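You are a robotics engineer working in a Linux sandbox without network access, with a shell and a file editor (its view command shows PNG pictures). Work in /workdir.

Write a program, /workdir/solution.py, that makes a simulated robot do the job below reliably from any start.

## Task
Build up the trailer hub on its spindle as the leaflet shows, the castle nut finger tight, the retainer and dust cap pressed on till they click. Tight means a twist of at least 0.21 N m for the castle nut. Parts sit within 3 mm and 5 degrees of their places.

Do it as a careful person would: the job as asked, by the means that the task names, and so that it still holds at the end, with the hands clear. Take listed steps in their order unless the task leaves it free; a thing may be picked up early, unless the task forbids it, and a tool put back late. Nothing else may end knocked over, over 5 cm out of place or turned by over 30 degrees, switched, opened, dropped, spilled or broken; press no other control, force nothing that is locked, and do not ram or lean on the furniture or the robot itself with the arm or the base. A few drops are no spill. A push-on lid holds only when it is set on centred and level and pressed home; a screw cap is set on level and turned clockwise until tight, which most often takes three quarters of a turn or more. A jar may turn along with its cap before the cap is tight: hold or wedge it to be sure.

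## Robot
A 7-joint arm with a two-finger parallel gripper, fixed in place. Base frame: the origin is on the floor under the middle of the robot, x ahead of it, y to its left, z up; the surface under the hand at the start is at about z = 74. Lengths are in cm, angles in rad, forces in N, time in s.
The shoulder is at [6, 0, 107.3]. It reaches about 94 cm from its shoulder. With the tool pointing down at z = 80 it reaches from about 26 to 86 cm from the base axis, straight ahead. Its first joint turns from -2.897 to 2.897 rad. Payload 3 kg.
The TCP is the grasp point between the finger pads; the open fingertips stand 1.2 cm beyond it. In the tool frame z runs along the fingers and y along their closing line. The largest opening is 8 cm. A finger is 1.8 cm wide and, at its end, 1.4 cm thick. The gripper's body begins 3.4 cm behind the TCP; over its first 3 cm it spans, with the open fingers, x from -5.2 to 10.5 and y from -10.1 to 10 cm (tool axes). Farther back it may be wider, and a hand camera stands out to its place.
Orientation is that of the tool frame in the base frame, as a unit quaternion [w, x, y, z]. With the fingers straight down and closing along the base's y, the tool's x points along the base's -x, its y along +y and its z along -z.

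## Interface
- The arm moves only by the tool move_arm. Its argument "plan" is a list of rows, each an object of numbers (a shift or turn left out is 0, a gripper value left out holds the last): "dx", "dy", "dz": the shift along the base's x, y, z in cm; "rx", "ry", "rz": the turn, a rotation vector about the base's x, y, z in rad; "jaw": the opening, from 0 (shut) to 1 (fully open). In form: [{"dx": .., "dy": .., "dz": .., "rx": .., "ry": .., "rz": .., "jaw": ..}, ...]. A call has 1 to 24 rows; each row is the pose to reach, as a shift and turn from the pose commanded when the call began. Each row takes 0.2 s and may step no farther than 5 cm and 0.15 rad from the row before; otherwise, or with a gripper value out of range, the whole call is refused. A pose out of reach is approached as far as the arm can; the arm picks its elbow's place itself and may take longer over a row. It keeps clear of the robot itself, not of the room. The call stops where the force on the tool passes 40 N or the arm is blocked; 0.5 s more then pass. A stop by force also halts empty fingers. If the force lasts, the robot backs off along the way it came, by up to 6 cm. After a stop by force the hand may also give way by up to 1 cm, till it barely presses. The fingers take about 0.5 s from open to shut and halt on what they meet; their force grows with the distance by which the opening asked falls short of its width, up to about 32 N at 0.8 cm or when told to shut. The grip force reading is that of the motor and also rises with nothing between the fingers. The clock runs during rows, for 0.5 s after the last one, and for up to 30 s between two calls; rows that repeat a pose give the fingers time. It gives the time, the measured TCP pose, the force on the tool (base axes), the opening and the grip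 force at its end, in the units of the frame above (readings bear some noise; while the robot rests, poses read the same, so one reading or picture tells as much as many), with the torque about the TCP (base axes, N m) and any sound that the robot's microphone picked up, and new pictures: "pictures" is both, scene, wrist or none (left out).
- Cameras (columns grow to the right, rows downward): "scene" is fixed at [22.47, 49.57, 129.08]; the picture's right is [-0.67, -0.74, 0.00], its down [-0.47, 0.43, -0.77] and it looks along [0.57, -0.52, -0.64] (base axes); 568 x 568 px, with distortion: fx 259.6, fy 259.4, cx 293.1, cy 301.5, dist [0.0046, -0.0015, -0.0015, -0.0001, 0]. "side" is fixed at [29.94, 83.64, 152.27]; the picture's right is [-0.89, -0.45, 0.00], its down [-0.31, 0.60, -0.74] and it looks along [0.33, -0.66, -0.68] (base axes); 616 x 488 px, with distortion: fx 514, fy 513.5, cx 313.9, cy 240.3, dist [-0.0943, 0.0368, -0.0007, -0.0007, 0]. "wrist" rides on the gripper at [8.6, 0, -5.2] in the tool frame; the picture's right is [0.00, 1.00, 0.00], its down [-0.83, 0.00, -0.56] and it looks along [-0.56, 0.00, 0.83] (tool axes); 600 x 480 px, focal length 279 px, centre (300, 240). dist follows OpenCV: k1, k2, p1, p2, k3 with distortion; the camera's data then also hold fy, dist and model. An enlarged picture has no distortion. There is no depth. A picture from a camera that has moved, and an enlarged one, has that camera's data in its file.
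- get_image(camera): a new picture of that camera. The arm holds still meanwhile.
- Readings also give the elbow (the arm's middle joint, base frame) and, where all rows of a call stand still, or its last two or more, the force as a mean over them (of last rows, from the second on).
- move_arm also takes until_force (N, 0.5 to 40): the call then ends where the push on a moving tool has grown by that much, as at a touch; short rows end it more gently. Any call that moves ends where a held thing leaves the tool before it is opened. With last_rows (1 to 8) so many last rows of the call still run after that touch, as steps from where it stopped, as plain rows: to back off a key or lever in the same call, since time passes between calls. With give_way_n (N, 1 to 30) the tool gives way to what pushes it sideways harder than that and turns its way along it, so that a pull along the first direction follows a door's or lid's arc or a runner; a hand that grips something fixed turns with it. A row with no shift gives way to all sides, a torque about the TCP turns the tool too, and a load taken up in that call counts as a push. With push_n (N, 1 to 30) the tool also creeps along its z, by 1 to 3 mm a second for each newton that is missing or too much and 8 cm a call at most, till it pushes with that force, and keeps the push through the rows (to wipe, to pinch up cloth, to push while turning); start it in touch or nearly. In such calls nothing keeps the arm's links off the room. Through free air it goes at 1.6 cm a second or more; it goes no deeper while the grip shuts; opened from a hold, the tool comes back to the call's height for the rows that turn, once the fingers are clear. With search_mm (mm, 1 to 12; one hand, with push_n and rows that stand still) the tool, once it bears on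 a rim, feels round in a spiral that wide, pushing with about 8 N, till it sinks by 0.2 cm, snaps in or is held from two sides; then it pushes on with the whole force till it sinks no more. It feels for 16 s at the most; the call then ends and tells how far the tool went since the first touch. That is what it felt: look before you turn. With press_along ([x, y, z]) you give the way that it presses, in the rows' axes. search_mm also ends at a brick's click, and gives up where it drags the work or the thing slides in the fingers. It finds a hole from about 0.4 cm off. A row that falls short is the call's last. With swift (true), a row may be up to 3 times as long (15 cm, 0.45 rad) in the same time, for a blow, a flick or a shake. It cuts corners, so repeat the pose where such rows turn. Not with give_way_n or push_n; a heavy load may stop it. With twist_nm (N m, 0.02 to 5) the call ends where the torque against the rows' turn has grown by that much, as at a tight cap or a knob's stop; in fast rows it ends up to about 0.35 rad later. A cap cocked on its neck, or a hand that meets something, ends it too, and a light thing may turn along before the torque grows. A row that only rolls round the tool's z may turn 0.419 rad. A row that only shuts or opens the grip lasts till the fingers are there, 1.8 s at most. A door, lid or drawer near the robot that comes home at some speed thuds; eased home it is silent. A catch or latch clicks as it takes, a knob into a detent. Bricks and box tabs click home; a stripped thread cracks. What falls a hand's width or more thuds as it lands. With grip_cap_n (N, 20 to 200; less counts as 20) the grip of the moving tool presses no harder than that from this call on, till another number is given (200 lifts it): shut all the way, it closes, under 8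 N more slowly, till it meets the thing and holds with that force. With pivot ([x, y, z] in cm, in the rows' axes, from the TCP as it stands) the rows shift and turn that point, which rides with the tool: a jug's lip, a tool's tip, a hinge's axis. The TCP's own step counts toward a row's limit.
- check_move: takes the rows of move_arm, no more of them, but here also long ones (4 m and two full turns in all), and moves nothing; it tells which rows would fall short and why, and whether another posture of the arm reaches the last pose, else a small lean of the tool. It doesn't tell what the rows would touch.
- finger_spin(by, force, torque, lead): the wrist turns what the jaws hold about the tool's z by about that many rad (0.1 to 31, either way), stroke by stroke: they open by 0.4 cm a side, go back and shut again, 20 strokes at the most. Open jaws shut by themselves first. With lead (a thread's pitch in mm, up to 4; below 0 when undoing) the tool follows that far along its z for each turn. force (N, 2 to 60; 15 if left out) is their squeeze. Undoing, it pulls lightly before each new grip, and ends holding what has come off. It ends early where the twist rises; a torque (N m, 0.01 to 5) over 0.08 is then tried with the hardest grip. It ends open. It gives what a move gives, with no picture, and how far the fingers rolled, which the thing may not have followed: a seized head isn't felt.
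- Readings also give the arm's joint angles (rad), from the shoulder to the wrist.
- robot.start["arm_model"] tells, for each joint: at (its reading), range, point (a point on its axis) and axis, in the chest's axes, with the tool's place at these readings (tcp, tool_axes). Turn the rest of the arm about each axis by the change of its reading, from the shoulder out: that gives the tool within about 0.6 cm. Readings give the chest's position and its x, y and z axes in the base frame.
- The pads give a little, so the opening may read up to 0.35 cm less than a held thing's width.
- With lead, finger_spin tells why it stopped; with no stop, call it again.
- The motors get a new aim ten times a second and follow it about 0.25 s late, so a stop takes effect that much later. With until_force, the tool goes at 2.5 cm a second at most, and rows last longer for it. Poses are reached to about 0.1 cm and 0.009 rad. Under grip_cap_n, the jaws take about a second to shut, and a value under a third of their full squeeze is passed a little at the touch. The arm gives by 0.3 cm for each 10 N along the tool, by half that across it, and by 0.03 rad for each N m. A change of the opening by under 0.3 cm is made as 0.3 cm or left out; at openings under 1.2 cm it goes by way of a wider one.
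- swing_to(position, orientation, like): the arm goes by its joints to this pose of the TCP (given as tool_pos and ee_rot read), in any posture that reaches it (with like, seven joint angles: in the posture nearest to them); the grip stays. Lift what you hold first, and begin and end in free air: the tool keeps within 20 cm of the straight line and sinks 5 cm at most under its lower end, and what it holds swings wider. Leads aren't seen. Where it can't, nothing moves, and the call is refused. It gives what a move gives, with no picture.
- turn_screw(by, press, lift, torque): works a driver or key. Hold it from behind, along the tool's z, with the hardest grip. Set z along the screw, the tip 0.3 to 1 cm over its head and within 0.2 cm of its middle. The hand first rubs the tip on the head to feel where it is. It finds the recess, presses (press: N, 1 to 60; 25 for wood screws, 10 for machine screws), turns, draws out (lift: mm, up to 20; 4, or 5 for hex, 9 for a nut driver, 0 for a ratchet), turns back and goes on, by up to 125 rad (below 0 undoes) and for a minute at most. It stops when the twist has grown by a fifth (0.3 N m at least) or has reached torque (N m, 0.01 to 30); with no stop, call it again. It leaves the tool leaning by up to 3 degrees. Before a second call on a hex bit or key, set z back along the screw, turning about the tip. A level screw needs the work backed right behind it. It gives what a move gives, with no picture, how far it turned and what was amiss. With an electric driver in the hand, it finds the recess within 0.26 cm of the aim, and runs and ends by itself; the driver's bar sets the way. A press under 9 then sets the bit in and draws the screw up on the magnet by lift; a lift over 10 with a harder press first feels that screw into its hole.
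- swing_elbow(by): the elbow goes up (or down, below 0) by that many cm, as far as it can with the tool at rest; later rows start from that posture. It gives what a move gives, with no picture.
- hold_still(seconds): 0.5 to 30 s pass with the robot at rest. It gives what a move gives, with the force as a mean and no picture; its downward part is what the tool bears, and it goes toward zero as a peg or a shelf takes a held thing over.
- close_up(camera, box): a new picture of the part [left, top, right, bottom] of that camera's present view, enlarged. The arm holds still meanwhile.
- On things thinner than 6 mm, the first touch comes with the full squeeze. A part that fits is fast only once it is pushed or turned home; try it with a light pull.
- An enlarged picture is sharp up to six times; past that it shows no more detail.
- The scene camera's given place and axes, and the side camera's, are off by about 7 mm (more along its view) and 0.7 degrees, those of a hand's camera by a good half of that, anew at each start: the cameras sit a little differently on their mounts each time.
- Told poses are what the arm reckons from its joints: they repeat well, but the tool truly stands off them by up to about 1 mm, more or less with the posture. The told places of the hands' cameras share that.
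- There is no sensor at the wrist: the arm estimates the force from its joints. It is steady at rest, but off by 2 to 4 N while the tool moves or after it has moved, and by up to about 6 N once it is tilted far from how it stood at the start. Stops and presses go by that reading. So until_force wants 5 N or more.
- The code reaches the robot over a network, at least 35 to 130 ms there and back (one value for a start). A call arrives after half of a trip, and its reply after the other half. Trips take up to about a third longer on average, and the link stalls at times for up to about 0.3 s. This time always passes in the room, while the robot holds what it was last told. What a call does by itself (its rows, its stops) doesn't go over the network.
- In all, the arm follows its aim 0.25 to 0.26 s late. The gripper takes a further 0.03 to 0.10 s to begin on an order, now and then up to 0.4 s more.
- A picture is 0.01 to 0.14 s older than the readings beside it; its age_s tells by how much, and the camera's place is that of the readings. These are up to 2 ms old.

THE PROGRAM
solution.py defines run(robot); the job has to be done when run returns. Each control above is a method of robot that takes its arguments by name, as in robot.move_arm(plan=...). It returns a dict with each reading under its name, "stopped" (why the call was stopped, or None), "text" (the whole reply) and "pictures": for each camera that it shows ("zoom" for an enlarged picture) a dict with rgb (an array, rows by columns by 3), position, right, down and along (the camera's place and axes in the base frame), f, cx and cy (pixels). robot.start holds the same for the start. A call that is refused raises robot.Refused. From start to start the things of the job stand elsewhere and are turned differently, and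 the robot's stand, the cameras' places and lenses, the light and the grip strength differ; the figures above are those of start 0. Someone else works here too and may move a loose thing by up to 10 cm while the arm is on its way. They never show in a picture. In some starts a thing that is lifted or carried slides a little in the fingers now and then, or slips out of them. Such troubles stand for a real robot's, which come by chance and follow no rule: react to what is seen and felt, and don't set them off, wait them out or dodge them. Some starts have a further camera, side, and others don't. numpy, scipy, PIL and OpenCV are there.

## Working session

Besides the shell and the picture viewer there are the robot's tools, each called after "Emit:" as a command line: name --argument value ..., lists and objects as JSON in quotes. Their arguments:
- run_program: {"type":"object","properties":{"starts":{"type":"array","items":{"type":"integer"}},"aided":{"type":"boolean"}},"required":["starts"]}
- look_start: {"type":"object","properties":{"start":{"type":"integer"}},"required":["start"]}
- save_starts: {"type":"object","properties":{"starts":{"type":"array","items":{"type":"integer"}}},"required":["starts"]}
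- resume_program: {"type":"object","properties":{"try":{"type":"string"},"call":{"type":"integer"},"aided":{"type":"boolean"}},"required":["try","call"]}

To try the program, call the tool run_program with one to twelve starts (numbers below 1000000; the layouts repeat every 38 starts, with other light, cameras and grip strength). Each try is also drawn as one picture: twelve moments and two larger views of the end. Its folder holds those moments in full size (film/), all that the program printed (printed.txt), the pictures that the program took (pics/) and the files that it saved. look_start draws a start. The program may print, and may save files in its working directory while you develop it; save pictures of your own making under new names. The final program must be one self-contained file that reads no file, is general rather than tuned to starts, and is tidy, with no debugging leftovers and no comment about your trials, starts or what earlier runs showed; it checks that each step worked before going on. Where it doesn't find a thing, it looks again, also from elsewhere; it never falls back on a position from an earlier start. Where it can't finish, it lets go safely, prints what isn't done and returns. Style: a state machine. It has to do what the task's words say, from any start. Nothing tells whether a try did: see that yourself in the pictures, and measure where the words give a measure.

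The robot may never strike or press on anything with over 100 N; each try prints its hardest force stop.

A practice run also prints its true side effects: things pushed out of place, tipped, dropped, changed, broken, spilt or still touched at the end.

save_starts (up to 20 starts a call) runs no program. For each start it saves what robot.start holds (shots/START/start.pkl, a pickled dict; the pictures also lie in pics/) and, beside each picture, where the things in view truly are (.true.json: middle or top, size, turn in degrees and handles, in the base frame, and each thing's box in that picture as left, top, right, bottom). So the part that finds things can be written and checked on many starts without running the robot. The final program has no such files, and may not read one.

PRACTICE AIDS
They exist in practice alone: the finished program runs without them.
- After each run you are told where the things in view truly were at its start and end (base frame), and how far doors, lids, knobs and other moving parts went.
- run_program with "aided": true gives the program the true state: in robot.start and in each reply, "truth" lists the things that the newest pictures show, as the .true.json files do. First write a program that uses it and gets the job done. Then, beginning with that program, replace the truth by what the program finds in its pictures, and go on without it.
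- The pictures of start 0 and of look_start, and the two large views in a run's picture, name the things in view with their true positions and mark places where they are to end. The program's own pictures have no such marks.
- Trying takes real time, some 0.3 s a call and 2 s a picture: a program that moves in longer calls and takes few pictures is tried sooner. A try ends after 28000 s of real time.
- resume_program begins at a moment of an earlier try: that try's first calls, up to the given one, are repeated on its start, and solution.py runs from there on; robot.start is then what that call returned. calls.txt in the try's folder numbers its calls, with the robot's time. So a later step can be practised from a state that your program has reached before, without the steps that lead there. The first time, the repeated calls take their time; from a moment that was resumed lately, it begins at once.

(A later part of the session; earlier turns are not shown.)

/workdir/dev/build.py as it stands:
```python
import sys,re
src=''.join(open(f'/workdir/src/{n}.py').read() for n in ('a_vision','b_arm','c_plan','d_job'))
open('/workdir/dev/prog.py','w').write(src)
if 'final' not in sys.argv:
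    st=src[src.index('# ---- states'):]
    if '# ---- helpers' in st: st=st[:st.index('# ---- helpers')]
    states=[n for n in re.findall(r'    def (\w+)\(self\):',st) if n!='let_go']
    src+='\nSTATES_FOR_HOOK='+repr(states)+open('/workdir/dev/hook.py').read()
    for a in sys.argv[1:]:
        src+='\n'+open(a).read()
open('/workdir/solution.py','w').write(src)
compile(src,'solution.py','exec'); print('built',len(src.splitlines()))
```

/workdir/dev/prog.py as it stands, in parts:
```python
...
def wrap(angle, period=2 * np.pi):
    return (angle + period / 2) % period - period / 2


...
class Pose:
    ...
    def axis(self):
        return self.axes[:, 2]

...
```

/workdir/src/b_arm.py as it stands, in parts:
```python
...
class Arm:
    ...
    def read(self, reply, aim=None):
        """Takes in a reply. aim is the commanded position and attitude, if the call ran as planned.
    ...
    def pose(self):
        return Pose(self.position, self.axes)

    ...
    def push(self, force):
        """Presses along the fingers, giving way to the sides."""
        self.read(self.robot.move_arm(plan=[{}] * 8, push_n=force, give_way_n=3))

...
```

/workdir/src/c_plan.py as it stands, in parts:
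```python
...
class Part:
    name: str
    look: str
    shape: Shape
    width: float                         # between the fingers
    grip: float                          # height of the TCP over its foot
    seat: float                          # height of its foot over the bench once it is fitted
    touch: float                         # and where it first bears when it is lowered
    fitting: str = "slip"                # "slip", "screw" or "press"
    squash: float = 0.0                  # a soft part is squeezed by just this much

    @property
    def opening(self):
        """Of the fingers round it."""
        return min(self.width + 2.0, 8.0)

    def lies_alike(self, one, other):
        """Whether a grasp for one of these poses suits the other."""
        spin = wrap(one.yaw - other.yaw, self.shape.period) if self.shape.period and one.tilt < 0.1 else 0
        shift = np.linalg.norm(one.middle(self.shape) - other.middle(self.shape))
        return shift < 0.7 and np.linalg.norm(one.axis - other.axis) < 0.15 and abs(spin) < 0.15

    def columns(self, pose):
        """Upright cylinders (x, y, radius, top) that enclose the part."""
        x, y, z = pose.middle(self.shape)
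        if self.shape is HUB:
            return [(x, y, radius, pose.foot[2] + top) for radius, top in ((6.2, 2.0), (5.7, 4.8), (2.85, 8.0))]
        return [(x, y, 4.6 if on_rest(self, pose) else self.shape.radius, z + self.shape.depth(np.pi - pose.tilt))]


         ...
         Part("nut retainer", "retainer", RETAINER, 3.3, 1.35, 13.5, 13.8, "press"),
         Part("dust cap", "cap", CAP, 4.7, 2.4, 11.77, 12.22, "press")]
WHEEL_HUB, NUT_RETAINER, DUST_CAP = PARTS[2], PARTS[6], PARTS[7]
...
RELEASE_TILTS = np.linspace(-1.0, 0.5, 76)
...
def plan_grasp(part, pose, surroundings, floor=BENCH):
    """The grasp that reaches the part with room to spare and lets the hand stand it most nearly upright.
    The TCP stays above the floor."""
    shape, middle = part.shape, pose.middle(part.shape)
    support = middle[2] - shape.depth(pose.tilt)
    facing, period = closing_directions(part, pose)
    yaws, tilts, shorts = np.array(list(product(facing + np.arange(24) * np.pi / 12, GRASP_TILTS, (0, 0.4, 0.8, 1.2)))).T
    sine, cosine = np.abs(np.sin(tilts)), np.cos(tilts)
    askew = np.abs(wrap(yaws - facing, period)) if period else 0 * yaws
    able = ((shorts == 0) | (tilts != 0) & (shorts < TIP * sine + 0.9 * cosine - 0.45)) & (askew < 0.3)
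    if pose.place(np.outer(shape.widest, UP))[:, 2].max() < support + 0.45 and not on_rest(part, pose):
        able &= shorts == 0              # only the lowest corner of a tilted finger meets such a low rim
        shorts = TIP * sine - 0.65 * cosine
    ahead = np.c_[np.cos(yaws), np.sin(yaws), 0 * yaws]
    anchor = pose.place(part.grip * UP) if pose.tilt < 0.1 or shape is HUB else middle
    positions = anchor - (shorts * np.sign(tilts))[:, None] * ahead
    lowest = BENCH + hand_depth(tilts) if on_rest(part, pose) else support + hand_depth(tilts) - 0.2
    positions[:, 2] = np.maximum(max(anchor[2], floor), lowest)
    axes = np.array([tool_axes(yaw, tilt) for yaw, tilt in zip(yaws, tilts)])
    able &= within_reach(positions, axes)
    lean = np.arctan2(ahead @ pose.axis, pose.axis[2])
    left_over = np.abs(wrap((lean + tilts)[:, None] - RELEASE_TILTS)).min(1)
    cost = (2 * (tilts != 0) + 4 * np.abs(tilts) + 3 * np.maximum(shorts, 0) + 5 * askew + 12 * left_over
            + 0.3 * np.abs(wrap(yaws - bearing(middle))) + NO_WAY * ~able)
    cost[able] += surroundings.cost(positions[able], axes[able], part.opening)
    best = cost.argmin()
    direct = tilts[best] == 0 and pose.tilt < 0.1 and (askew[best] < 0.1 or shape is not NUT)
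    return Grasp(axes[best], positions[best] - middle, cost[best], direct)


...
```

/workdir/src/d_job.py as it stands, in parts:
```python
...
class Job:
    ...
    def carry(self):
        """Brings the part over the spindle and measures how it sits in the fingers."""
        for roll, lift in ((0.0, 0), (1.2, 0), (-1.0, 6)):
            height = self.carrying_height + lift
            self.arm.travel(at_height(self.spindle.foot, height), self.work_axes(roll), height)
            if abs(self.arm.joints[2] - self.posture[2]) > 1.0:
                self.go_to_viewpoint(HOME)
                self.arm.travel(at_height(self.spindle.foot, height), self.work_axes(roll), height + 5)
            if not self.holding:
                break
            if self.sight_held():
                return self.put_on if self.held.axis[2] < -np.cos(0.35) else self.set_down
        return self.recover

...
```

```bash
cd /workdir && cat dev/hook.py dev/lab.py dev/resume.py dev/summ.py dev/show.py dev/o_drop.py; ls dev; nproc
```

```text
# ======== development hook (never part of the final program)
import pickle as _pk, time as _tm
np.set_printoptions(precision=2, suppress=True, linewidth=200)
_LOG = []
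_OUT = open('dev.txt', 'w'); _print = print; _BRIEF = []


def print(*a):
    line = ' '.join(map(str, a)); _OUT.write(line + '\n'); _OUT.flush()
    if line.startswith(('Stopped', 'The hub', 'END')): _print(line[:200])


_LAST = {}
_NAMES = {id(v): k for k, v in list(globals().items()) if isinstance(v, Shape)}
_TRUE = {"SEAL": "seal", "NARROW_END_UP": "bearing", "WIDE_END_UP": "bearing", "HUB": "hub", "WASHER": "washer", "NUT": "castle", "RETAINER": "retainer", "CAP": "cap"}


def _snap():
    j = _LAST.get('job')
    if not j or not j.spindle: return {}
    return dict(mount=j.eye.mount.copy(), spindle=(j.spindle.foot.copy(), j.spindle.axes.copy()), todo=[PARTS.index(p) for p in j.todo], part=PARTS.index(j.part),
                places={PARTS.index(p): (q.foot.copy(), q.axes.copy()) for p, q in j.places.items()}, leaflet=j.leaflet and j.leaflet.foot.copy(),
                held=j.held and (j.held.foot.copy(), j.held.axes.copy()), opening=j.arm.opening)


class _Spy:
    def __init__(s, robot):
        s._r = robot; s.start = robot.start; s.Refused = robot.Refused; s.n = 0

    def __getattr__(s, name):
        f = getattr(s._r, name)

        def call(**kw):
            try:
                r = f(**kw)
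            except s._r.Refused as e:
                print('   REFUSED', name, str(e)[:200]); raise
            s.n += 1; _LAST['n'] = s.n
            if 'tool_pos' in r: _LAST['r'] = r
            if name in ('get_image', 'close_up'):
                pic = dict(list(r['pictures'].values())[0])
                pic['rgb'] = cv2.imencode('.png', pic['rgb'])[1]
                _LOG.append(dict(pic=pic, **_snap(), truth=r.get('truth'), n=s.n, state=_LAST.get('state'), fits=[],
                                 joints={k: v for k, v in _LAST.get('r', s.start).items() if 'joint' in k or 'elbow' in k or k == 'time'}, p=_LAST.get('r', s.start)['tool_pos'], q=_LAST.get('r', s.start)['ee_rot']))
            else:
                odd = {k: v for k, v in r.items() if k in ('stopped', 'heard', 'fingers rolled') and v or 'reach' in k}
                if odd or 'push_n' in kw or name == 'finger_spin':
                    print('     ', s.n, name, {k: v for k, v in kw.items() if k != 'plan'}, 'p', r['tool_pos'], 'F', r['force'], 'op', r['opening'], str(odd).replace("'stopped': ", '').replace('stopped in ', '').replace('the force on the tool changed by as much as was asked', 'touch').replace('; the commanded pose is now the measured one', '')[:70])
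            return r
        return call


_locate = locate
_QUIET = [0]


def _note(view, shape, out, hiders, tag):
    name = _NAMES.get(id(shape), '?'); e = _LOG[-1]; note = ''
    if e['truth'] and name in _TRUE:
        ts = [t for t in e['truth'] if _TRUE[name] in t['name'] and 'rest' not in t['name']]
        if ts:
            mid = out.middle(shape)
            t = min(ts, key=lambda t: np.linalg.norm(mid - t['centre']))
            note = f"err {mid - t['centre']} true tilt {t.get('tilt')}"
    e['fits'].append(dict(shape=name, foot=out.foot.copy(), axes=out.axes.copy(), match=out.match, mount=view.mount.copy(),
                          px=view.project(out.place(view.visible(shape, out, hiders)[0]))))
    print(f"    {tag}[{len(_LOG) - 1}] {name} {out.foot} tilt {np.degrees(out.tilt):.1f} m {out.match:.2f} {note}")


def locate(view, shape, poses, shifts, ways, hiders=(), *a, **kw):
    out = _locate(view, shape, poses, shifts, ways, hiders, *a, **kw)
    if not _QUIET[0]: _note(view, shape, out, hiders, 'fit')
    return out


_fit_resting = Job.fit_resting


def _resting(self, view, part, point, reach, tilts):
    _QUIET[0] = 1
    try: out = _fit_resting(self, view, part, point, reach, tilts)
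    finally: _QUIET[0] = 0
    _note(view, part.shape, out, self.hiders(), 'fit' if len(tilts) == 1 else 'fallen')
    return out


Job.fit_resting = _resting


def _wrap(name):
    f = getattr(Job, name)

    def state(self):
        _LAST['job'] = self
        _LAST['state'] = name + ' ' + (self.part.name if self.part else '')
        r = _LAST.get('r', {})
        print(f"[{_LAST.get('n')}] t={r.get('time')} {_LAST['state']} p {self.arm.position} op {self.arm.opening}" + (f" held {self.held.foot} {self.held.axes[:, 2]}" if self.held else ''))
        try:
            return f(self)
        except (Interrupted, GiveUp) as e:
            print('   !!', type(e).__name__, e); raise
        finally:
            if name == 'calibrate': print('    mount', self.eye.mount * [1, 1, 1, 100, 100, 100], 'spindle', self.spindle.foot, round(self.spindle.yaw, 3))
            if name == 'approach' and self.grasp: g = self.grasp; print(f"    grasp roll {wrap(attitude(self.arm.position, g.axes)[2] - bearing(self.arm.position)):.2f} tilt {np.arcsin(-g.axes[2, 0]):.2f} shift {g.shift} cost {g.cost:.1f} direct {g.direct}")
            if name == 'survey' and self.leaflet and 'leaf' not in _LAST: _LAST['leaf'] = 1; print('    leaflet', self.spindle.local(self.leaflet.foot))
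    setattr(Job, name, state)


for _n in STATES_FOR_HOOK:
    _wrap(_n)


def run(robot):
    job = Job(_Spy(robot))
    try:
        job.run()
    finally:
        print('END t', _LAST.get('r', {}).get('time'), 'calls', _LAST.get('n'), 'pictures', len(_LOG), 'cpu', round(_tm.process_time()))
        _pk.dump(_LOG, open('log.pkl', 'wb'))
import sys,importlib,types,time; sys.path.insert(0,'/workdir/dev')
from show import *
from prog import *
import prog
np.set_printoptions(precision=2,suppress=True,linewidth=180)
def view_of(l,mount=None):
    pic=dict(l['pic']); pic['rgb']=rgb(l)
    return View(pic,(l['mount'] if 'mount' in l else l['fits'][0]['mount']) if mount is None else mount)
def hand_of(l): return Pose(np.array(l['p'],float),Rotation.from_quat(np.roll(l['q'],-1)).as_matrix())
def overlay(v,shape,pose,hiders=(),k=1):
    im=cv2.resize(v.rgb,None,fx=k,fy=k,interpolation=cv2.INTER_CUBIC)
    for p in (v.project(pose.place(v.visible(shape,pose,hiders)[0]))+0.5)*k-0.5: cv2.circle(im,(int(p[0]*8),int(p[1]*8)),10,(0,255,255),-1,cv2.LINE_AA,3)
    return im[::-1,::-1]
def job_of(l):
    j=Job.__new__(Job); v=view_of(l)
    j.eye=types.SimpleNamespace(close=lambda *a:v,wide=lambda:v,mount=v.mount)
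    h=hand_of(l); j.arm=types.SimpleNamespace(pose=h,opening=l.get('opening'),axes=h.axes,position=h.foot)
    j.failed=[]; j.tries=dict.fromkeys(PARTS,0)
    if 'spindle' in l:
        j.spindle=Pose(*l['spindle']); j.todo=[PARTS[k] for k in l['todo']]; j.part=PARTS[l['part']]
        j.places={PARTS[k]:Pose(*p) for k,p in l['places'].items()}; j.held=l['held'] and Pose(*l['held'])
        j.leaflet=None if l['leaflet'] is None else Pose(l['leaflet'],j.spindle.axes)
    else:
        j.spindle=Pose(np.array([0,0,74.])); j.todo=list(PARTS); j.places={}
    return j,v
KEY=['seal','bearing','hub','bearing','washer','castle','retainer','cap']
def truth_of(l,part,near):
    ts=[t for t in l['truth'] or [] if KEY[PARTS.index(part)] in t['name'] and 'rest' not in t['name']]
    return min(ts,key=lambda t:np.linalg.norm(near-t['centre'])) if ts else None
def runs(pat): return [d.split('/')[-1] for d in sorted(glob.glob('/workdir/runs/'+pat))]
def load(run):
    L=pickle.load(open('/workdir/runs/'+run+'/log.pkl','rb'))
    for i,l in enumerate(L): l['i']=i; l['run']=run
    return L
"""resume.py RUN CALL STATE [extra overrides]: dev build that restores the job's knowledge as at that call."""
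import sys,pickle,subprocess,numpy as np
run,call,state=sys.argv[1],int(sys.argv[2]),sys.argv[3]
L=pickle.load(open(f'/workdir/runs/{run}/log.pkl','rb'))
e=next((e for e in L if e['n']>=call),L[-1])
A=lambda x:'np.array(%r)'%np.asarray(x).tolist()
src=f'''
def _restore(self):
    self.eye.mount[:]={A(e['mount'])}
    self.spindle=Pose({A(e['spindle'][0])},{A(e['spindle'][1])})
    self.leaflet=Pose({A(e['leaflet'])},self.spindle.axes)
    self.todo=[PARTS[k] for k in {e['todo']}]; self.wanted=self.todo[0]; self.part=PARTS[{e['part']}]
    self.places={{{', '.join(f'PARTS[{k}]:Pose({A(f)},{A(a)})' for k,(f,a) in e['places'].items())}}}
    self.posture=np.array({next(x for x in L if (x['state'] or '').startswith('survey'))['joints']['joint angles']})
    _LAST['job']=self
    return self.{state}
Job.find_spindle=_restore
'''
open('/tmp/o_resume.py','w').write(src)
subprocess.run(['python','/workdir/dev/build.py','/tmp/o_resume.py',*sys.argv[4:]])
import sys,glob,re
for d in sorted(glob.glob('/workdir/runs/'+sys.argv[1]+'*'),key=lambda d:(d[:17],int(re.search(r'start(\d+)',d).group(1)))):
    try: T=open(d+'/dev.txt').read().splitlines()
    except OSError: continue
    ev=[];st='';n=0
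    for l in T:
        m=re.match(r'\[(\w+)\] t=\S+ (\w+) ?(.*?) p \[',l)
        if m:
            n=m.group(1); st=m.group(2)+':'+''.join(w[:3] for w in m.group(3).split()[-2:])
            if m.group(2) not in('find_spindle','calibrate','survey','choose','approach','grip','carry','put_on','release','inspect','screw','press','finish'): ev.append(f'{n}{st}')
        elif '!!' in l: ev.append('!'+('LEFT' if 'left the tool' in l else '40N' if '40 N' in l else l.split('!! ')[1].replace('Interrupted ','')[:28]))
        elif 'REFUSED' in l: ev.append('REFUSED')
        elif 'touch' in l and st.startswith('put_on:inn'): ev.append('c')
        elif 'push_n' in l and 'heard' in l: ev.append('snap'+re.search(r"'push_n': (\d+)",l).group(1))
        elif "'thud'" in l: ev.append('thud')
    print(d.split('/')[-1],' '.join(ev)[:int(sys.argv[2]) if len(sys.argv)>2 else 420],'|',T[-2][:40],T[-1][4:])
import sys,glob,cv2; sys.path.insert(0,'/workdir/dev')
from mont import *
def load(run):
    d=sorted(glob.glob('/workdir/runs/*'))[-1] if run=='-' else glob.glob('/workdir/runs/'+run+'*')[0]
    L=pickle.load(open(d+'/log.pkl','rb'))
    for i,l in enumerate(L): l['i']=i; l['run']=d.split('/')[-1]
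    return L
def rgb(l): return cv2.imdecode(l['pic']['rgb'],1)
def draw(l,over=True):
    im=rgb(l)
    if over and l['fits']:
        f=max(l['fits'],key=lambda f:f['match'])
        for p in f['px']: cv2.circle(im,(int(p[0]*8),int(p[1]*8)),8,(255,0,255),-1,cv2.LINE_AA,3)
    return im[::-1,::-1]
def label(l): return f"{l['run']} {l['i']} {l['state']} "+' '.join(f"{f['match']:.2f}" for f in l['fits'])
if __name__=='__main__':
    S=[]
    for a in sys.argv[1:]:
        if ':' not in a: continue
        run,sel=a.split(':',1); L=load(run)
        S+=[L[i] for i in eval(sel)] if sel[0] in '[r' and not sel[:3]=='rec' else [l for l in L if sel in (l['state'] or '')]
    cols=4 if len(S)>6 else 3
    mont([draw(l,'raw' not in sys.argv) for l in S],min(cols,len(S)),'/tmp/m1.png',[label(l) for l in S],scale=0.7 if len(S)>6 else 1)

_RNG=[None]; _DROPPED=set(); DROP_P=0.7; SEED=1
_carry=Job.carry
def _dropping(self):
    a=self.arm
    if _RNG[0] is None: _RNG[0]=np.random.default_rng(int(abs(self.spindle.foot[0]*1000+self.eye.mount[0]*1e5))+SEED)
    g=_RNG[0]
    if self.part not in _DROPPED:
        _DROPPED.add(self.part)
        if g.random()<(0.25 if self.part is WHEEL_HUB else DROP_P):
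            h=self.carrying_height; a.rise(h); f=g.uniform(0.2,1.0)
            goal=a.position+f*(at_height(self.spindle.foot,h)-a.position)
            way=goal-a.position; n=int(np.linalg.norm(way)/4)+3
            rows=[dict(zip(('dx','dy','dz'),map(float,way*k/n))) for k in range(1,n+1)]
            rows[-2]['jaw']=min(1.0,(self.part.width+1.5)/8)
            a.read(self.robot.move_arm(plan=rows)); a.jaws(0)
            print(f'   !! Interrupted DROP{level_distance(a.position,self.spindle.foot):.0f}')
            raise Interrupted('test')
    return _carry(self)
Job.carry=_dropping
base.py
build.py
cal0.npy
fit1.py
fit2.py
geo.py
hook.py
lab.py
layouts.pkl
mont.py
o_drop.py
o_flip.py
o_lenient.py
o_noise.py
o_t.py
prog.py
resume.py
show.py
summ.py
t.py
t_bias.py
t_drift.py
t_plan.py
t_rings.py
t_sets.py
t_spot.py
t_stat.py
t_stud.py
t_weak.py
x_c2.py
x_c3.py
x_cling.py
x_lib.py
x_roll.py
2
```

```bash
cd /workdir && cat dev/x_lib.py dev/x_c2.py; for d in runs/06[2-9]* runs/07*; do echo == $d; tail -c 900 $d/printed.txt; done
```

```text
class X:
    def __init__(s,robot):
        s.r=robot; s.arm=Arm(robot); s.n=0
    def truth(s,name,near=None,save=None):
        rep=s.r.get_image(camera='wrist')
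        if save: cv2.imwrite(save+'.png',rep['pictures']['wrist']['rgb'][::-1,::-1,::-1])
        ts=[t for t in rep['truth'] if name in t['name'] and 'rest' not in t['name']]
        if not ts: return None
        near=s.arm.position if near is None else near
        t=min(ts,key=lambda t:level_distance(np.array(t['centre']),near))
        return np.array(t['centre']),t['tilt'],t['yaw']

def run(robot):
    x=X(robot); a=x.arm; g=np.random.default_rng(SEED)
    def off():
        t=x.truth('cap'); return a.pose.local(t[0]),t
    def slow():
        a.read(robot.move_arm(plan=[{'jaw':w/8} for w in (5.4,5.4,5.05,5.05,4.7,4.7,4.35,4.35)]),a.aim); a.jaws(0)
    V=dict(slow=(0,0,slow),top=(1.2,0,None),mid=(0.9,0,None),mid2=(0.6,0,None),tilt=(0,0.2,None),tilt2=(0,0.08,None),low=(-0.8,0,None),plain=(0,0,None))
    for name in ORDER:
        dz,tilt,close=V[name]
        for series in range(20):
            o,t=off()
            if series and abs(o[1])>0.5: print(name,'cling within',5*series,o,np.degrees(wrap(a.aim[5]-np.radians(t[2]+180)))); return
            for k in range(5):
                ax=tool_axes(np.radians(t[2]+180+g.uniform(-6,6)),tilt); p=at_height(t[0]+g.uniform(-.08,.08,3),76.4+dz+g.uniform(-.05,.05))
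                a.move(p,ax,settle=1)
                close() if close else a.jaws(0)
                a.jaws(6.7)
        print(name,'none in 100',off()[0])
SEED=3
ORDER=['tilt','tilt','tilt2','tilt2']
== runs/062_start41
start [70.06 35.06 76.38] op 6.66 cap-tcp [0.03 0.06 0.78] 0 -154.0 
w-.2 [70.06 35.06 76.38] op 6.73 cap-tcp [ 0.03 -0.97  0.68] 1 -154.0 (4.66, 18.0)
shut [70.05 35.07 76.38] op 6.7 cap-tcp [-0.02 -0.89  0.68] 1 -154.0 (4.66, 36.3)
w-.2 [70.04 35.07 76.38] op 6.66 cap-tcp [-0.03 -0.9   0.68] 1 -154.0 (4.66, 17.7)
w-.35 [70.08 35.03 76.38] op 6.66 cap-tcp [ 0.03 -0.93  0.68] 1 -154.0 (4.66, 17.9)
w-.5 [70.08 35.03 76.38] op 6.66 cap-tcp [ 0.03 -0.93  0.68] 1 -154.0 (4.66, 21.2)
shut [70.07 35.03 76.38] op 6.66 cap-tcp [ 0.02 -0.93  0.68] 1 -154.0 (4.66, 35.4)
shut [70.06 35.04 76.37] op 6.66 cap-tcp [ 0.02 -0.95  0.67] 1 -154.0 (4.66, 36.3)
== runs/063_start41
0 0 -3C(1.5) -4C(1.5) -3C(1.5) -4C(1.3) -3 1 3 38 18 19 21 -27 -24
0.6 0 -23 -23 -22 -21C(0.5) -21C(0.6) -20C(0.6) -18C(0.7) -17C(0.8) -16C(0.8) -15C(1.0) -14C(1.1) -12C(1.1) -11C(1.3)
-0.2 0 -12C(1.2) -13C(1.2) -13C(1.1) -13C(1.1) -13C(1.1) -12C(1.0) -12C(0.9) -12C(1.0) -11C(1.0) -10C(1.1) -9C(1.3) -8C(1.3) -6C(1.4)
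0 0.3 -7C(1.4) -7C(1.3) -9C(1.2) -9C(1.1) -9C(1.1) -9C(1.1) -9C(1.0) -9C(1.0) -8C(1.0) -8C(1.1) -7C(1.2) -6C(1.2) -4C(1.2)
== runs/064_start41
0.5 2.8C [-0.56173052 -0.95708359  0.66689566]
== runs/065_start41
cling [ 0.03 -0.97  0.68] tilt 1 rel 2.8 z 76.38 F [0.1, -0.6, 0.9]
roll [-0.03 -0.79  0.36] tilt 8 rel 3.4 z 76.24 F [-2.4, -4.6, 13.8]
  lifted [-0.01 -0.86  0.56] tilt 4 rel 2.8 z 76.36 F [1.0, 1.9, 2.2]
drag [-0.03 -0.65 -0.77] tilt 33 rel 2.6 z 75.83 F [-0.2, -0.8, 2.0]
  lifted [ 1.07 -0.34  1.17] tilt 0 rel 23.6 z 76.77 F [-0.2, 0.0, -0.2]
tilt [ 1.29 -0.36  0.11] tilt 0 rel 23.7 z 75.4 F [-0.8, -0.6, 10.4]
  lifted [ 0.96 -0.33 -0.16] tilt 0 rel 23.7 z 75.43 F [0.6, 0.1, -0.1]
pry [ 1.09 -0.49  0.28] tilt 0 rel 24.5 z 75.81 F [-7.4, -2.3, 17.3]
  lifted [ 1.04 -0.41  0.3 ] tilt 0 rel 23.1 z 75.88 F [0.2, -0.1, -0.1]
== runs/066_start41
top 2.8 -3 2 -2 1 -1 0 4 -4 2.8
tilt 2.8 -3 2 -2 1 -1 0 4 -4 2.8
slow 2.8 -3 2 -2 1 -1 0 4 -4 2.8
low 2.8 -3 2 -2 1 -1 0 4 -4 2.8
plain 2.8 -3 2 -2 1 -1 0 4 -4C stuck
== runs/067_start41
top none in 100 [-0.02493098  0.04977521  2.07988001]
slow cling within 15 [-0.00589999 -0.97151757  0.62858476] 2.2066698937863465
== runs/068_start41
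top cling within 50 [-0.20543214 -0.95543083  1.94932029] 8.24710604777257
== runs/069_start41
tilt none in 100 [0.14204637 0.09932053 0.77746914]
tilt none in 100 [0.08577695 0.06929759 0.87082728]
tilt2 cling within 10 [-0.04133423  1.04424428  0.541429  ] 3.7355588055714644
== runs/070_start41
nut retainer none in 120 [-0.04638371 -0.01692338  0.81010009] 3.11
Traceback (most recent call last):
  File "solution.py", line 1469, in run
    o,t=off()
        ~~~^^
  File "solution.py", line 1467, in off
    t=x.truth(name,a.position); return a.pose.local(t[0]),t
                                                    ~^^^
TypeError: 'NoneType' object is not subscriptable
== runs/071_start41
Traceback (most recent call last):
  File "solution.py", line 1472, in run
    o,t=off()
    ^^^
TypeError: cannot unpack non-iterable NoneType object
```

```bash
cd /workdir && grep -n "dust cap" -A6 runs/061_start76/dev.txt | tail -60; python dev/summ.py 061 900
```

```text
220:[353] t=636.4 approach dust cap p [ 44.04  24.97 109.95] op 5.59
221-    fit[92] CAP [79.42 34.27 73.99] tilt 0.0 m 0.97 err [ 0.12 -0.03 -0.01] true tilt 0
222-    grasp roll -3.14 tilt -0.12 shift [0.  0.  0.8] cost 3.4 direct False
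223:[358] t=646.1 grip dust cap p [79.17 34.14 83.37] op 6.71
224-    fit[93] CAP [79.4  34.26 73.96] tilt 0.0 m 0.95 err [ 0.1  -0.04 -0.04] true tilt 0
225:[364] t=654.7 set_down dust cap p [79.36 34.27 78.3 ] op 4.6 held [-0.28 -0.    2.34] [ 0.12  0.   -0.99]
226-      369 move_arm {'until_force': 6.0} p [61.47, 45.26, 76.31] F [0.7, 1.2, -0.4] op 4.6 {"row 15: touch; the commanded pose now lies on the row's line, as far
227:[372] t=670.4 survey dust cap p [61.7  45.48 79.18] op 7.02
228-    fit[95] CAP [61.43 45.15 74.05] tilt 0.0 m 0.99 err [-0.07 -0.15  0.05] true tilt 0
229:[377] t=676.0 choose dust cap p [ 44.08  24.98 110.01] op 7.02
230:[377] t=676.0 approach dust cap p [ 44.08  24.98 110.01] op 7.02
231-    fit[96] CAP [61.52 45.23 74.  ] tilt 0.0 m 0.99 err [ 0.02 -0.07 -0.  ] true tilt 0
232-    grasp roll -0.00 tilt -0.00 shift [0.  0.  0.8] cost 0.0 direct True
233:[381] t=681.3 grip dust cap p [61.45 45.17 83.44] op 6.71
234-    fit[97] CAP [61.53 45.24 73.95] tilt 0.0 m 0.99 err [ 0.03 -0.06 -0.05] true tilt 0
235-      389 move_arm {} p [62.92, 40.9, 92.56] F [1.6, 1.1, -0.6] op 6.19 {'heard': 'thud'}
236-   !! Interrupted DROP17
237:[390] t=694.2 recover dust cap p [62.92 40.93 92.53] op 0.0 held [0.01 0.01 2.43] [-0. -0. -1.]
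238:[392] t=696.2 survey dust cap p [62.98 40.85 93.12] op 6.99
239-    fit[99] CAP [62.18 42.58 74.06] tilt 0.0 m 1.00 err [-0.02 -0.12  0.06] true tilt 0
240:[395] t=698.6 choose dust cap p [ 44.04  24.95 109.97] op 6.99
241:[395] t=698.6 approach dust cap p [ 44.04  24.95 109.97] op 6.99
242-    fit[100] CAP [62.26 42.64 73.96] tilt 0.0 m 0.98 err [ 0.06 -0.06 -0.04] true tilt 0
243-    grasp roll 0.26 tilt -0.00 shift [0.  0.  0.8] cost 0.1 direct True
244:[399] t=704.2 grip dust cap p [62.16 42.59 83.45] op 6.68
245-    fit[101] CAP [62.26 42.66 73.93] tilt 0.0 m 0.98 err [ 0.06 -0.04 -0.07] true tilt 0
246:[405] t=712.7 carry dust cap p [62.26 42.66 78.28] op 4.68 held [0.   0.   2.33] [ 0. -0. -1.]
247-    fit[102] CAP [68.03 24.95 90.14] tilt 0.5 m 0.98 err [ 0.03 -0.06 -0.16] true tilt 1
248:[408] t=716.2 put_on dust cap p [68.02 24.97 92.42] op 4.68 held [ 0.   -0.02  2.28] [-0.   -0.01 -1.  ]
249:[410] t=721.5 press dust cap p [68.04 25.   88.12] op 4.68 held [ 0.   -0.02  2.28] [-0.   -0.01 -1.  ]
250-      411 move_arm {'push_n': 10, 'give_way_n': 3} p [68.05, 24.99, 88.1] F [-0.5, -0.8, 10.0] op 4.68 {}
251-      412 move_arm {'push_n': 20, 'give_way_n': 3} p [68.06, 24.98, 88.08] F [-1.9, -0.9, 18.6] op 4.68 {}
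252-      413 move_arm {'push_n': 30, 'give_way_n': 3} p [68.02, 25.0, 87.98] F [-3.0, -2.9, 31.3] op 4.68 {'heard': 'snap'}
253-      414 move_arm {'push_n': 1, 'give_way_n': 3} p [68.02, 24.99, 87.98] F [0.2, -1.1, 2.0] op 4.68 {}
254:[414] t=730.2 release dust cap p [68.02 24.99 87.98] op 4.68 held [ 0.   -0.02  2.28] [-0.   -0.01 -1.  ]
255:[416] t=732.1 inspect dust cap p [67.98 24.98 87.93] op 6.99
256-    fit[103] CAP [68.02 24.96 85.76] tilt 0.2 m 0.88 err [ 0.02 -0.04 -0.04] true tilt 0
257:[419] t=734.3 finish dust cap p [68.05 24.92 94.14] op 6.99
258-The hub is built up.
259-END t 735.9 calls 420 pictures 104 cpu 58
061_start41 thud !LEFT 39recover:gresea c 102set_down:duscap 146hunt:duscap 188set_down:casnut 245hunt:duscap !GiveUp the wheel hub couldn' 727set_down:whehub | Stopped: the wheel hub couldn't be fitte t 1273.6 calls 736 pictures 302 cpu 580
061_start54 thud !DROP7 40recover:gresea thud !LEFT 56recover:gresea 71set_down:whehub thud !DROP5 122recover:innbea 149hunt:innbea !GiveUp the inner bearing was | Stopped: the inner bearing wasn't found. t 869.2 calls 225 pictures 120 cpu 650
061_start55 !the fingers missed the part 65recover:innbea 86set_down:whehub 108set_down:innbea thud !DROP10 133recover:innbea 153hunt:innbea 234hunt:innbea 364hunt:innbea 473hunt:innbea !GiveUp the inner bearing was | Stopped: the inner bearing wasn't found. t 2535.6 calls 549 pictures 359 cpu 2045
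061_start56 thud !DROP0 48recover:gresea !the part isn't there 92recover:innbea thud !DROP20 110recover:innbea 148set_down:casnut 170set_down:nutret thud !DROP21 240recover:spiwas !stopped in row 12: the force 250recover:spiwas !the fingers met something 263recover:spiwas !stopped in row 12: the force 273recover:spiwas REFUSED thud !DROP6 318recover:casnut 333set_down:casnut thud !DROP8 382recover:nutret 397set_down:nutret snap20 snap20 | The hub is built up. t 860.9 calls 457 pictures 120 cpu 121
061_start57 !DROP14 40recover:gresea 56hunt:gresea 107hunt:gresea !the pose is out of reach 142recover:gresea 165set_down:whehub thud !DROP1 213recover:innbea 239set_down:innbea !the part isn't there 256recover:innbea 294set_down:casnut REFUSED thud !DROP18 367recover:spiwas !stopped in row 11: the force 377recover:spiwas !stopped in row 11: the force 387recover:spiwas thud !DROP6 427recover:casnut 442set_down:casnut thud !DROP20 491recover:nutret snap30 !DROP3 536recover:duscap 565set_down:duscap 591set_down:duscap snap20 | The hub is built up. t 1404.6 calls 627 pictures 213 cpu 469
061_start76 thud !DROP11 64recover:innbea thud !LEFT 81recover:innbea 121set_down:spiwas thud !DROP6 147recover:whehub thud !DROP8 192recover:outbea 207set_down:outbea thud !DROP14 254recover:spiwas 291set_down:casnut snap30 364set_down:duscap thud !DROP17 390recover:duscap snap30 | The hub is built up. t 735.9 calls 420 pictures 104 cpu 58
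```

```bash
cd /workdir && python - <<'E'
import re
def sub(f,a,b,n=1):
    s=open(f).read(); assert s.count(a)>=1,(f,a); open(f,'w').write(s.replace(a,b) if n==0 else s.replace(a,b,n))
C='src/c_plan.py'; D='src/d_job.py'; B='src/b_arm.py'
sub(C,'''    squash: float = 0.0                  # a soft part is squeezed by just this much
''','''    squash: float = 0.0                  # a soft part is squeezed by just this much
    slant: float = 0.0                   # pads that lie flat along a thin wall may cling to it, so they cross it aslant
''')
sub(C,'''11.77, 12.22, "press")]''','''11.77, 12.22, "press", slant=0.22)]''')
sub(C,'''    lean = np.arctan2(ahead @ pose.axis, pose.axis[2])
    left_over = np.abs(wrap((lean + tilts)[:, None] - RELEASE_TILTS)).min(1)
    cost = (2 * (tilts != 0) + 4''','''    lean = np.arctan2(ahead @ pose.axis, pose.axis[2])
    able &= np.abs(wrap(lean + tilts, np.pi)) > part.slant - 0.04
    left_over = np.abs(wrap((lean + tilts)[:, None] - RELEASE_TILTS)).min(1)
    plain = (np.abs(tilts) == part.slant) & (shorts <= 0)
    cost = (2 * ~plain + 4''')
sub(C,'''    direct = tilts[best] == 0 and pose.tilt''','''    direct = plain[best] and pose.tilt''')
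sub(D,'''self.held.axis[2] < -np.cos(0.35) else''','''self.held.axis[2] < -np.cos(0.35 + self.part.slant) else''')
sub(B,'''"""Presses along the fingers, giving way to the sides."""
        self.read(self.robot.move_arm(plan=[{}] * 8, push_n=force, give_way_n=3))''','''"""Presses straight down, giving way to the sides."""
        self.read(self.robot.move_arm(plan=[{}] * 8, push_n=force, press_along=[0, 0, -1], give_way_n=3))''')
E
python dev/resume.py 061_start76 395 choose; grep -n "nut retainer" runs/061_start76/dev.txt | head
```

```text
built 1585
202:[327] t=600.2 approach nut retainer p [ 44.08  24.95 110.07] op 5.2
205:[331] t=605.1 grip nut retainer p [51.43 10.56 82.43] op 5.2
207:[337] t=613.3 carry nut retainer p [51.46 10.45 77.34] op 3.2 held [-0.03 -0.    1.33] [ 0.  0. -1.]
209:[340] t=616.8 put_on nut retainer p [68.02 24.95 92.15] op 3.2 held [-0.01 -0.04  1.38] [ 0.    0.01 -1.  ]
210:[342] t=621.0 press nut retainer p [68.   24.97 88.89] op 3.2 held [-0.01 -0.04  1.38] [ 0.    0.01 -1.  ]
215:[346] t=629.7 release nut retainer p [67.96 24.97 88.67] op 3.2 held [-0.01 -0.04  1.38] [ 0.    0.01 -1.  ]
216:[348] t=631.6 inspect nut retainer p [67.89 24.89 88.55] op 5.59
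218:[351] t=633.8 survey nut retainer p [67.99 24.94 94.15] op 5.59
219:[353] t=636.4 choose nut retainer p [ 44.04  24.97 109.95] op 5.59
```

```bash
cd /workdir && python dev/resume.py 061_start76 323 choose; sed -n 196,202p runs/061_start76/dev.txt
```

```text
built 1585
      318 finger_spin {'by': 31, 'force': 15, 'torque': 0.35, 'lead': 1.5} p [68.0, 24.96, 88.22] F [0.0, 0.3, -0.4] op 4.42 {'fingers rolled': 17.977}
      319 finger_spin {'by': 31, 'force': 15, 'torque': 0.35, 'lead': 1.5} p [67.99, 24.93, 88.06] F [-0.7, 0.2, -1.2] op 4.39 {'the twist at the wrist rose to the torque asked for', 'fingers rolle
[321] t=592.6 inspect castle nut p [67.99 24.93 88.06] op 5.2
    fit[85] NUT [68.02 24.95 85.98] tilt 0.2 m 0.96 err [ 0.02 -0.05 -0.03] true tilt 0
[324] t=596.1 survey castle nut p [68.11 24.97 94.08] op 5.2
[327] t=600.2 choose castle nut p [ 44.08  24.95 110.07] op 5.2
[327] t=600.2 approach nut retainer p [ 44.08  24.95 110.07] op 5.2
```

```bash
cd /workdir && python dev/resume.py 061_start76 327 choose
```

```text
built 1585
```

Emit:
resume_program --try "061_start76" --call 327 --aided true

```text
start 76: the program ran to its end; ended at 680 s after 52 calls; force stops 0; side effects: hub inner was dropped, not set down; hub body was dropped, not set down; hub outer was dropped, not set down; picture: runs/072_start76/film.png
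truly, at the start (base frame, cm): grease seal middle [65.9, 40.1, 74.4], turned -76.0 degrees; taper bearing middle [54.8, 38.3, 74.7], turned -135.0 degrees; wheel hub middle [78.3, 21.4, 78.0], turned 174.0 degrees; taper bearing middle [53.0, 20.4, 74.8], turned 64.0 degrees; spindle washer middle [68.8, 8.3, 75.7], turned 73.0 degrees; castle nut middle [72.1, 47.2, 74.9], turned 79.0 degrees; nut retainer middle [51.6, 10.5, 74.5], turned 12.0 degrees; dust cap middle [79.3, 34.3, 75.6], turned 13.0 degrees
truly, at the end (base frame, cm): grease seal middle [68.0, 25.0, 78.2], turned -104.0 degrees; taper bearing middle [68.0, 25.0, 79.5], turned 158.0 degrees; wheel hub middle [68.0, 25.0, 82.4], turned 20.0 degrees; taper bearing middle [68.0, 25.0, 85.0], turned 60.0 degrees; spindle washer middle [68.0, 25.0, 85.9], turned 63.0 degrees; castle nut middle [68.0, 25.0, 86.9], turned 51.0 degrees; nut retainer middle [68.0, 25.0, 88.0], turned 20.0 degrees; dust cap middle [68.0, 25.0, 87.4], turned -170.0 degrees; washer rest middle [68.8, 8.3, 74.8], turned -16.0 degrees; leaflet middle [100.6, 30.0, 87.3], turned -90.0 degrees
The hub is built up.
END t 679.7 calls 52 pictures 10 cpu 5
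```

```bash
cd /workdir && cat runs/072_start76/dev.txt | cut -c1-200
```

```text
[1] t=None choose castle nut p [ 44.09  24.95 110.09] op 5.2
[1] t=None approach nut retainer p [ 44.09  24.95 110.09] op 5.2
    fit[1] RETAINER [51.51 10.43 74.01] tilt 0.0 m 0.89 err [-0.09 -0.07  0.03] true tilt 0
    grasp roll -0.00 tilt -0.00 shift [0.   0.   0.83] cost 0.0 direct True
[5] t=605.2 grip nut retainer p [51.44 10.52 82.46] op 5.2
    fit[2] RETAINER [51.5  10.45 73.96] tilt 0.0 m 0.96 err [-0.1  -0.05 -0.02] true tilt 0
[11] t=613.5 carry nut retainer p [51.47 10.5  77.29] op 3.2 held [ 0.01 -0.    1.35] [ 0.  0. -1.]
    fit[3] RETAINER [68.04 24.92 90.68] tilt 0.1 m 0.99 err [-0.06 -0.08 -0.1 ] true tilt 0
[14] t=617.1 put_on nut retainer p [68.06 24.96 92.07] op 3.2 held [ 0.04 -0.03  1.39] [-0.  0. -1.]
      16 move_arm {'until_force': 6} p [68.03, 24.98, 89.06] F [-3.3, 2.3, -0.4] op 3.2 {"row 6: touch; the commanded pose now lies on the row's line, as far 
[16] t=621.3 press nut retainer p [68.03 24.98 89.06] op 3.2 held [ 0.04 -0.03  1.39] [-0.  0. -1.]
      17 move_arm {'push_n': 10, 'press_along': [0, 0, -1], 'give_way_n': 3} p [68.03, 24.97, 88.89] F [-3.8, 2.4, 9.8] op 3.2 {}
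      18 move_arm {'push_n': 20, 'press_along': [0, 0, -1], 'give_way_n': 3} p [68.02, 24.98, 88.86] F [-3.6, 1.6, 19.4] op 3.2 {}
      19 move_arm {'push_n': 30, 'press_along': [0, 0, -1], 'give_way_n': 3} p [67.99, 25.0, 88.65] F [-2.4, 1.7, 29.5] op 3.2 {'heard': 'snap'}
      20 move_arm {'push_n': 1, 'press_along': [0, 0, -1], 'give_way_n': 3} p [68.0, 25.01, 88.66] F [2.7, 2.0, 0.7] op 3.2 {}
[20] t=630.0 release nut retainer p [68.   25.01 88.66] op 3.2 held [ 0.04 -0.03  1.39] [-0.  0. -1.]
[22] t=631.9 inspect nut retainer p [67.89 24.96 88.54] op 5.59
    fit[4] RETAINER [67.96 24.93 87.46] tilt 0.1 m 0.92 err [-0.04 -0.07 -0.02] true tilt 0
[25] t=634.1 survey nut retainer p [68.02 24.96 94.06] op 5.59
    leaflet [22.5 -0.   0. ]
[27] t=637.0 choose nut retainer p [ 44.03  24.99 109.96] op 5.59
[27] t=637.0 approach dust cap p [ 44.03  24.99 109.96] op 5.59
    fit[6] CAP [79.42 34.26 74.  ] tilt 0.0 m 0.96 err [ 0.12 -0.04 -0.  ] true tilt 0
    grasp roll -3.14 tilt -0.22 shift [0.  0.  0.8] cost 3.6 direct True
[32] t=646.8 grip dust cap p [79.18 34.16 83.43] op 6.71
    fit[7] CAP [79.39 34.27 73.95] tilt 0.0 m 0.98 err [ 0.09 -0.03 -0.05] true tilt 0
[38] t=655.7 carry dust cap p [79.41 34.23 78.31] op 4.6 held [-0.58  0.    2.33] [ 0.22 -0.   -0.98]
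    fit[8] CAP [68.62 25.13 90.11] tilt 12.5 m 0.96 err [-0.   -0.11 -0.13] true tilt 13
[42] t=663.9 put_on dust cap p [68.07 24.92 92.46] op 4.6 held [-0.59 -0.    2.35] [ 0.22 -0.01 -0.98]
      44 move_arm {'until_force': 6} p [67.96, 24.98, 88.49] F [0.0, 2.4, 0.6] op 4.6 {"row 15: touch; the commanded pose now lies on the row's line, as far
[44] t=669.5 press dust cap p [67.96 24.98 88.49] op 4.6 held [-0.59 -0.    2.35] [ 0.22 -0.01 -0.98]
      45 move_arm {'push_n': 10, 'press_along': [0, 0, -1], 'give_way_n': 3} p [67.95, 24.96, 88.13] F [-1.4, 2.5, 9.3] op 4.6 {'heard': 'snap'}
      46 move_arm {'push_n': 1, 'press_along': [0, 0, -1], 'give_way_n': 3} p [67.94, 24.95, 88.13] F [2.5, 4.0, -0.2] op 4.6 {}
[46] t=673.9 release dust cap p [67.94 24.95 88.13] op 4.6 held [-0.59 -0.    2.35] [ 0.22 -0.01 -0.98]
[48] t=675.6 inspect dust cap p [67.93 24.93 88.11] op 7.02
    fit[9] CAP [68.04 24.96 85.78] tilt 0.1 m 0.93 err [ 0.05 -0.04 -0.02] true tilt 0
[51] t=678.0 finish dust cap p [68.   24.92 94.17] op 7.02
The hub is built up.
END t 679.7 calls 52 pictures 10 cpu 5
```

```bash
cd /workdir && grep -n -v "^    fit\|^    fallen" runs/061_start54/dev.txt | sed -n 20,70p | cut -c1-170; sed -n '/\[122\]/,/\[149\]/p' runs/061_start54/dev.txt | cut -c1-170 | head -70
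```

```text
41:   !! Interrupted stopped in row 5: the held thing left the tool; the commanded pose is now the measured one
42:[56] t=78.2 recover grease seal p [75.82 25.66 92.07] op 3.49 held [ 0.03 -0.    1.39] [-0.  0. -1.]
43:[58] t=79.9 survey grease seal p [75.79 25.64 93.06] op 6.91
45:[61] t=82.7 choose grease seal p [ 44.05  20.04 110.03] op 6.91
46:[61] t=82.7 approach wheel hub p [ 44.05  20.04 110.03] op 6.91
48:    grasp roll -0.72 tilt 0.33 shift [0.  0.  2.3] cost 3.7 direct False
49:[65] t=88.9 grip wheel hub p [78.16 41.78 87.29] op 7.71
51:[71] t=98.2 set_down wheel hub p [78.21 41.7  82.21] op 5.7 held [ 2.03 -0.02  5.93] [-0.33  0.   -0.94]
52:      75 move_arm {'until_force': 6.0} p [55.99, 50.0, 80.22] F [-0.6, 0.5, -5.7] op 5.7 {"row 15: touch; the commanded pose now lies on the row's line, as far
53:[78] t=111.1 survey wheel hub p [55.35 49.32 83.05] op 8.0
55:[83] t=116.5 choose wheel hub p [ 44.06  20.12 109.96] op 8.0
56:[83] t=116.5 approach grease seal p [ 44.06  20.12 109.96] op 8.0
58:    grasp roll 2.88 tilt -0.00 shift [0.  0.  0.9] cost 1.3 direct True
59:[88] t=127.5 grip grease seal p [75.67 25.77 82.33] op 6.59
61:[94] t=136.0 carry grease seal p [75.81 25.77 77.34] op 3.52 held [ 0.01 -0.    1.36] [-0.  0. -1.]
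63:[98] t=143.5 put_on grease seal p [68.03 20.1  92.13] op 3.52 held [0.06 0.03 1.3 ] [-0.02  0.   -1.  ]
64:[101] t=151.0 release grease seal p [68.08 20.04 84.12] op 4.38 held [0.06 0.03 1.3 ] [-0.02  0.   -1.  ]
65:[103] t=152.9 inspect grease seal p [68.08 20.03 84.12] op 6.88
67:[106] t=155.3 survey grease seal p [68.03 20.04 94.08] op 6.88
68:[109] t=159.3 choose grease seal p [ 44.04  20.05 109.97] op 6.88
69:[109] t=159.3 approach inner bearing p [ 44.04  20.05 109.97] op 6.88
71:    grasp roll 1.05 tilt -0.00 shift [0.   0.   0.25] cost 0.3 direct True
72:[113] t=165.2 grip inner bearing p [60.87 36.71 82.09] op 6.37
74:      117 move_arm {'until_force': 6.0} p [61.07, 36.7, 75.26] F [-0.4, -1.8, 2.8] op 6.37 {"row 7: touch; the commanded pose now lies on the row's line, as far 
75:      121 move_arm {} p [66.29, 24.31, 92.13] F [0.7, -1.6, 1.5] op 5.92 {'heard': 'thud'}
76:   !! Interrupted DROP5
77:[122] t=178.6 recover inner bearing p [66.28 24.3  92.14] op 0.0 held [-0.01 -0.    1.32] [ 0.  0. -1.]
78:[124] t=180.5 inspect inner bearing p [66.3  24.28 93.14] op 6.69
85:[133] t=215.7 survey inner bearing p [68.08 20.06 94.14] op 6.69
93:[149] t=268.9 hunt inner bearing p [ 35.85   2.38 109.98] op 6.69
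224:   !! GiveUp the inner bearing wasn't found
225:Stopped: the inner bearing wasn't found. Not fitted: inner bearing, wheel hub, outer bearing, spindle washer, castle nut, nut retainer, dust cap.
226:END t 869.2 calls 225 pictures 120 cpu 650
[122] t=178.6 recover inner bearing p [66.28 24.3  92.14] op 0.0 held [-0.01 -0.    1.32] [ 0.  0. -1.]
[124] t=180.5 inspect inner bearing p [66.3  24.28 93.14] op 6.69
    fit[37] NARROW_END_UP [67.92 20.17 78.55] tilt 0.2 m 0.36 err [15.52 11.36  4.5 ] true tilt 180
    fit[38] NARROW_END_UP [67.51 19.91 79.57] tilt 19.8 m 0.49 err [14.93 10.94  5.48] true tilt 180
    fit[39] NARROW_END_UP [67.95 19.94 78.66] tilt 1.8 m 0.36 err [15.58 11.13  4.61] true tilt 180
    fit[40] NARROW_END_UP [68.17 19.28 80.3 ] tilt 24.3 m 0.48 err [15.78 10.17  6.18] true tilt 180
    fit[41] NARROW_END_UP [67.91 20.12 78.4 ] tilt 2.5 m 0.41 err [15.52 11.35  4.34] true tilt 180
    fit[42] NARROW_END_UP [67.69 20.6  79.73] tilt 24.7 m 0.46 err [15.04 12.    5.61] true tilt 180
[133] t=215.7 survey inner bearing p [68.08 20.06 94.14] op 6.69
    fit[45] NARROW_END_UP [58.82 44.1  74.09] tilt 0.0 m 0.21 err [ 0.32  0.4  -1.26] true tilt 51
    fit[45] WIDE_END_UP [58.73 43.88 74.  ] tilt 0.0 m 0.21 err [ 0.23  0.18 -1.35] true tilt 51
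    fit[46] NARROW_END_UP [58.69 42.81 76.02] tilt 0.0 m 0.19 err [ 0.19 -0.89  0.67] true tilt 51
    fit[46] WIDE_END_UP [58.81 43.83 74.02] tilt 0.0 m 0.29 err [ 0.31  0.13 -1.33] true tilt 51
    fallen[46] NARROW_END_UP [59.29 43.51 75.09] tilt 22.6 m 0.42 err [ 0.51 -0.27 -0.32] true tilt 51
    fallen[46] WIDE_END_UP [58.73 43.5  76.28] tilt 162.5 m 0.35 err [ 0.44 -0.11 -0.53] true tilt 51
    fit[51] HUB [55.53 49.16 74.02] tilt 0.0 m 0.21 err [-0.47 -0.84  0.02] true tilt 0
[149] t=268.9 hunt inner bearing p [ 35.85   2.38 109.98] op 6.69
```

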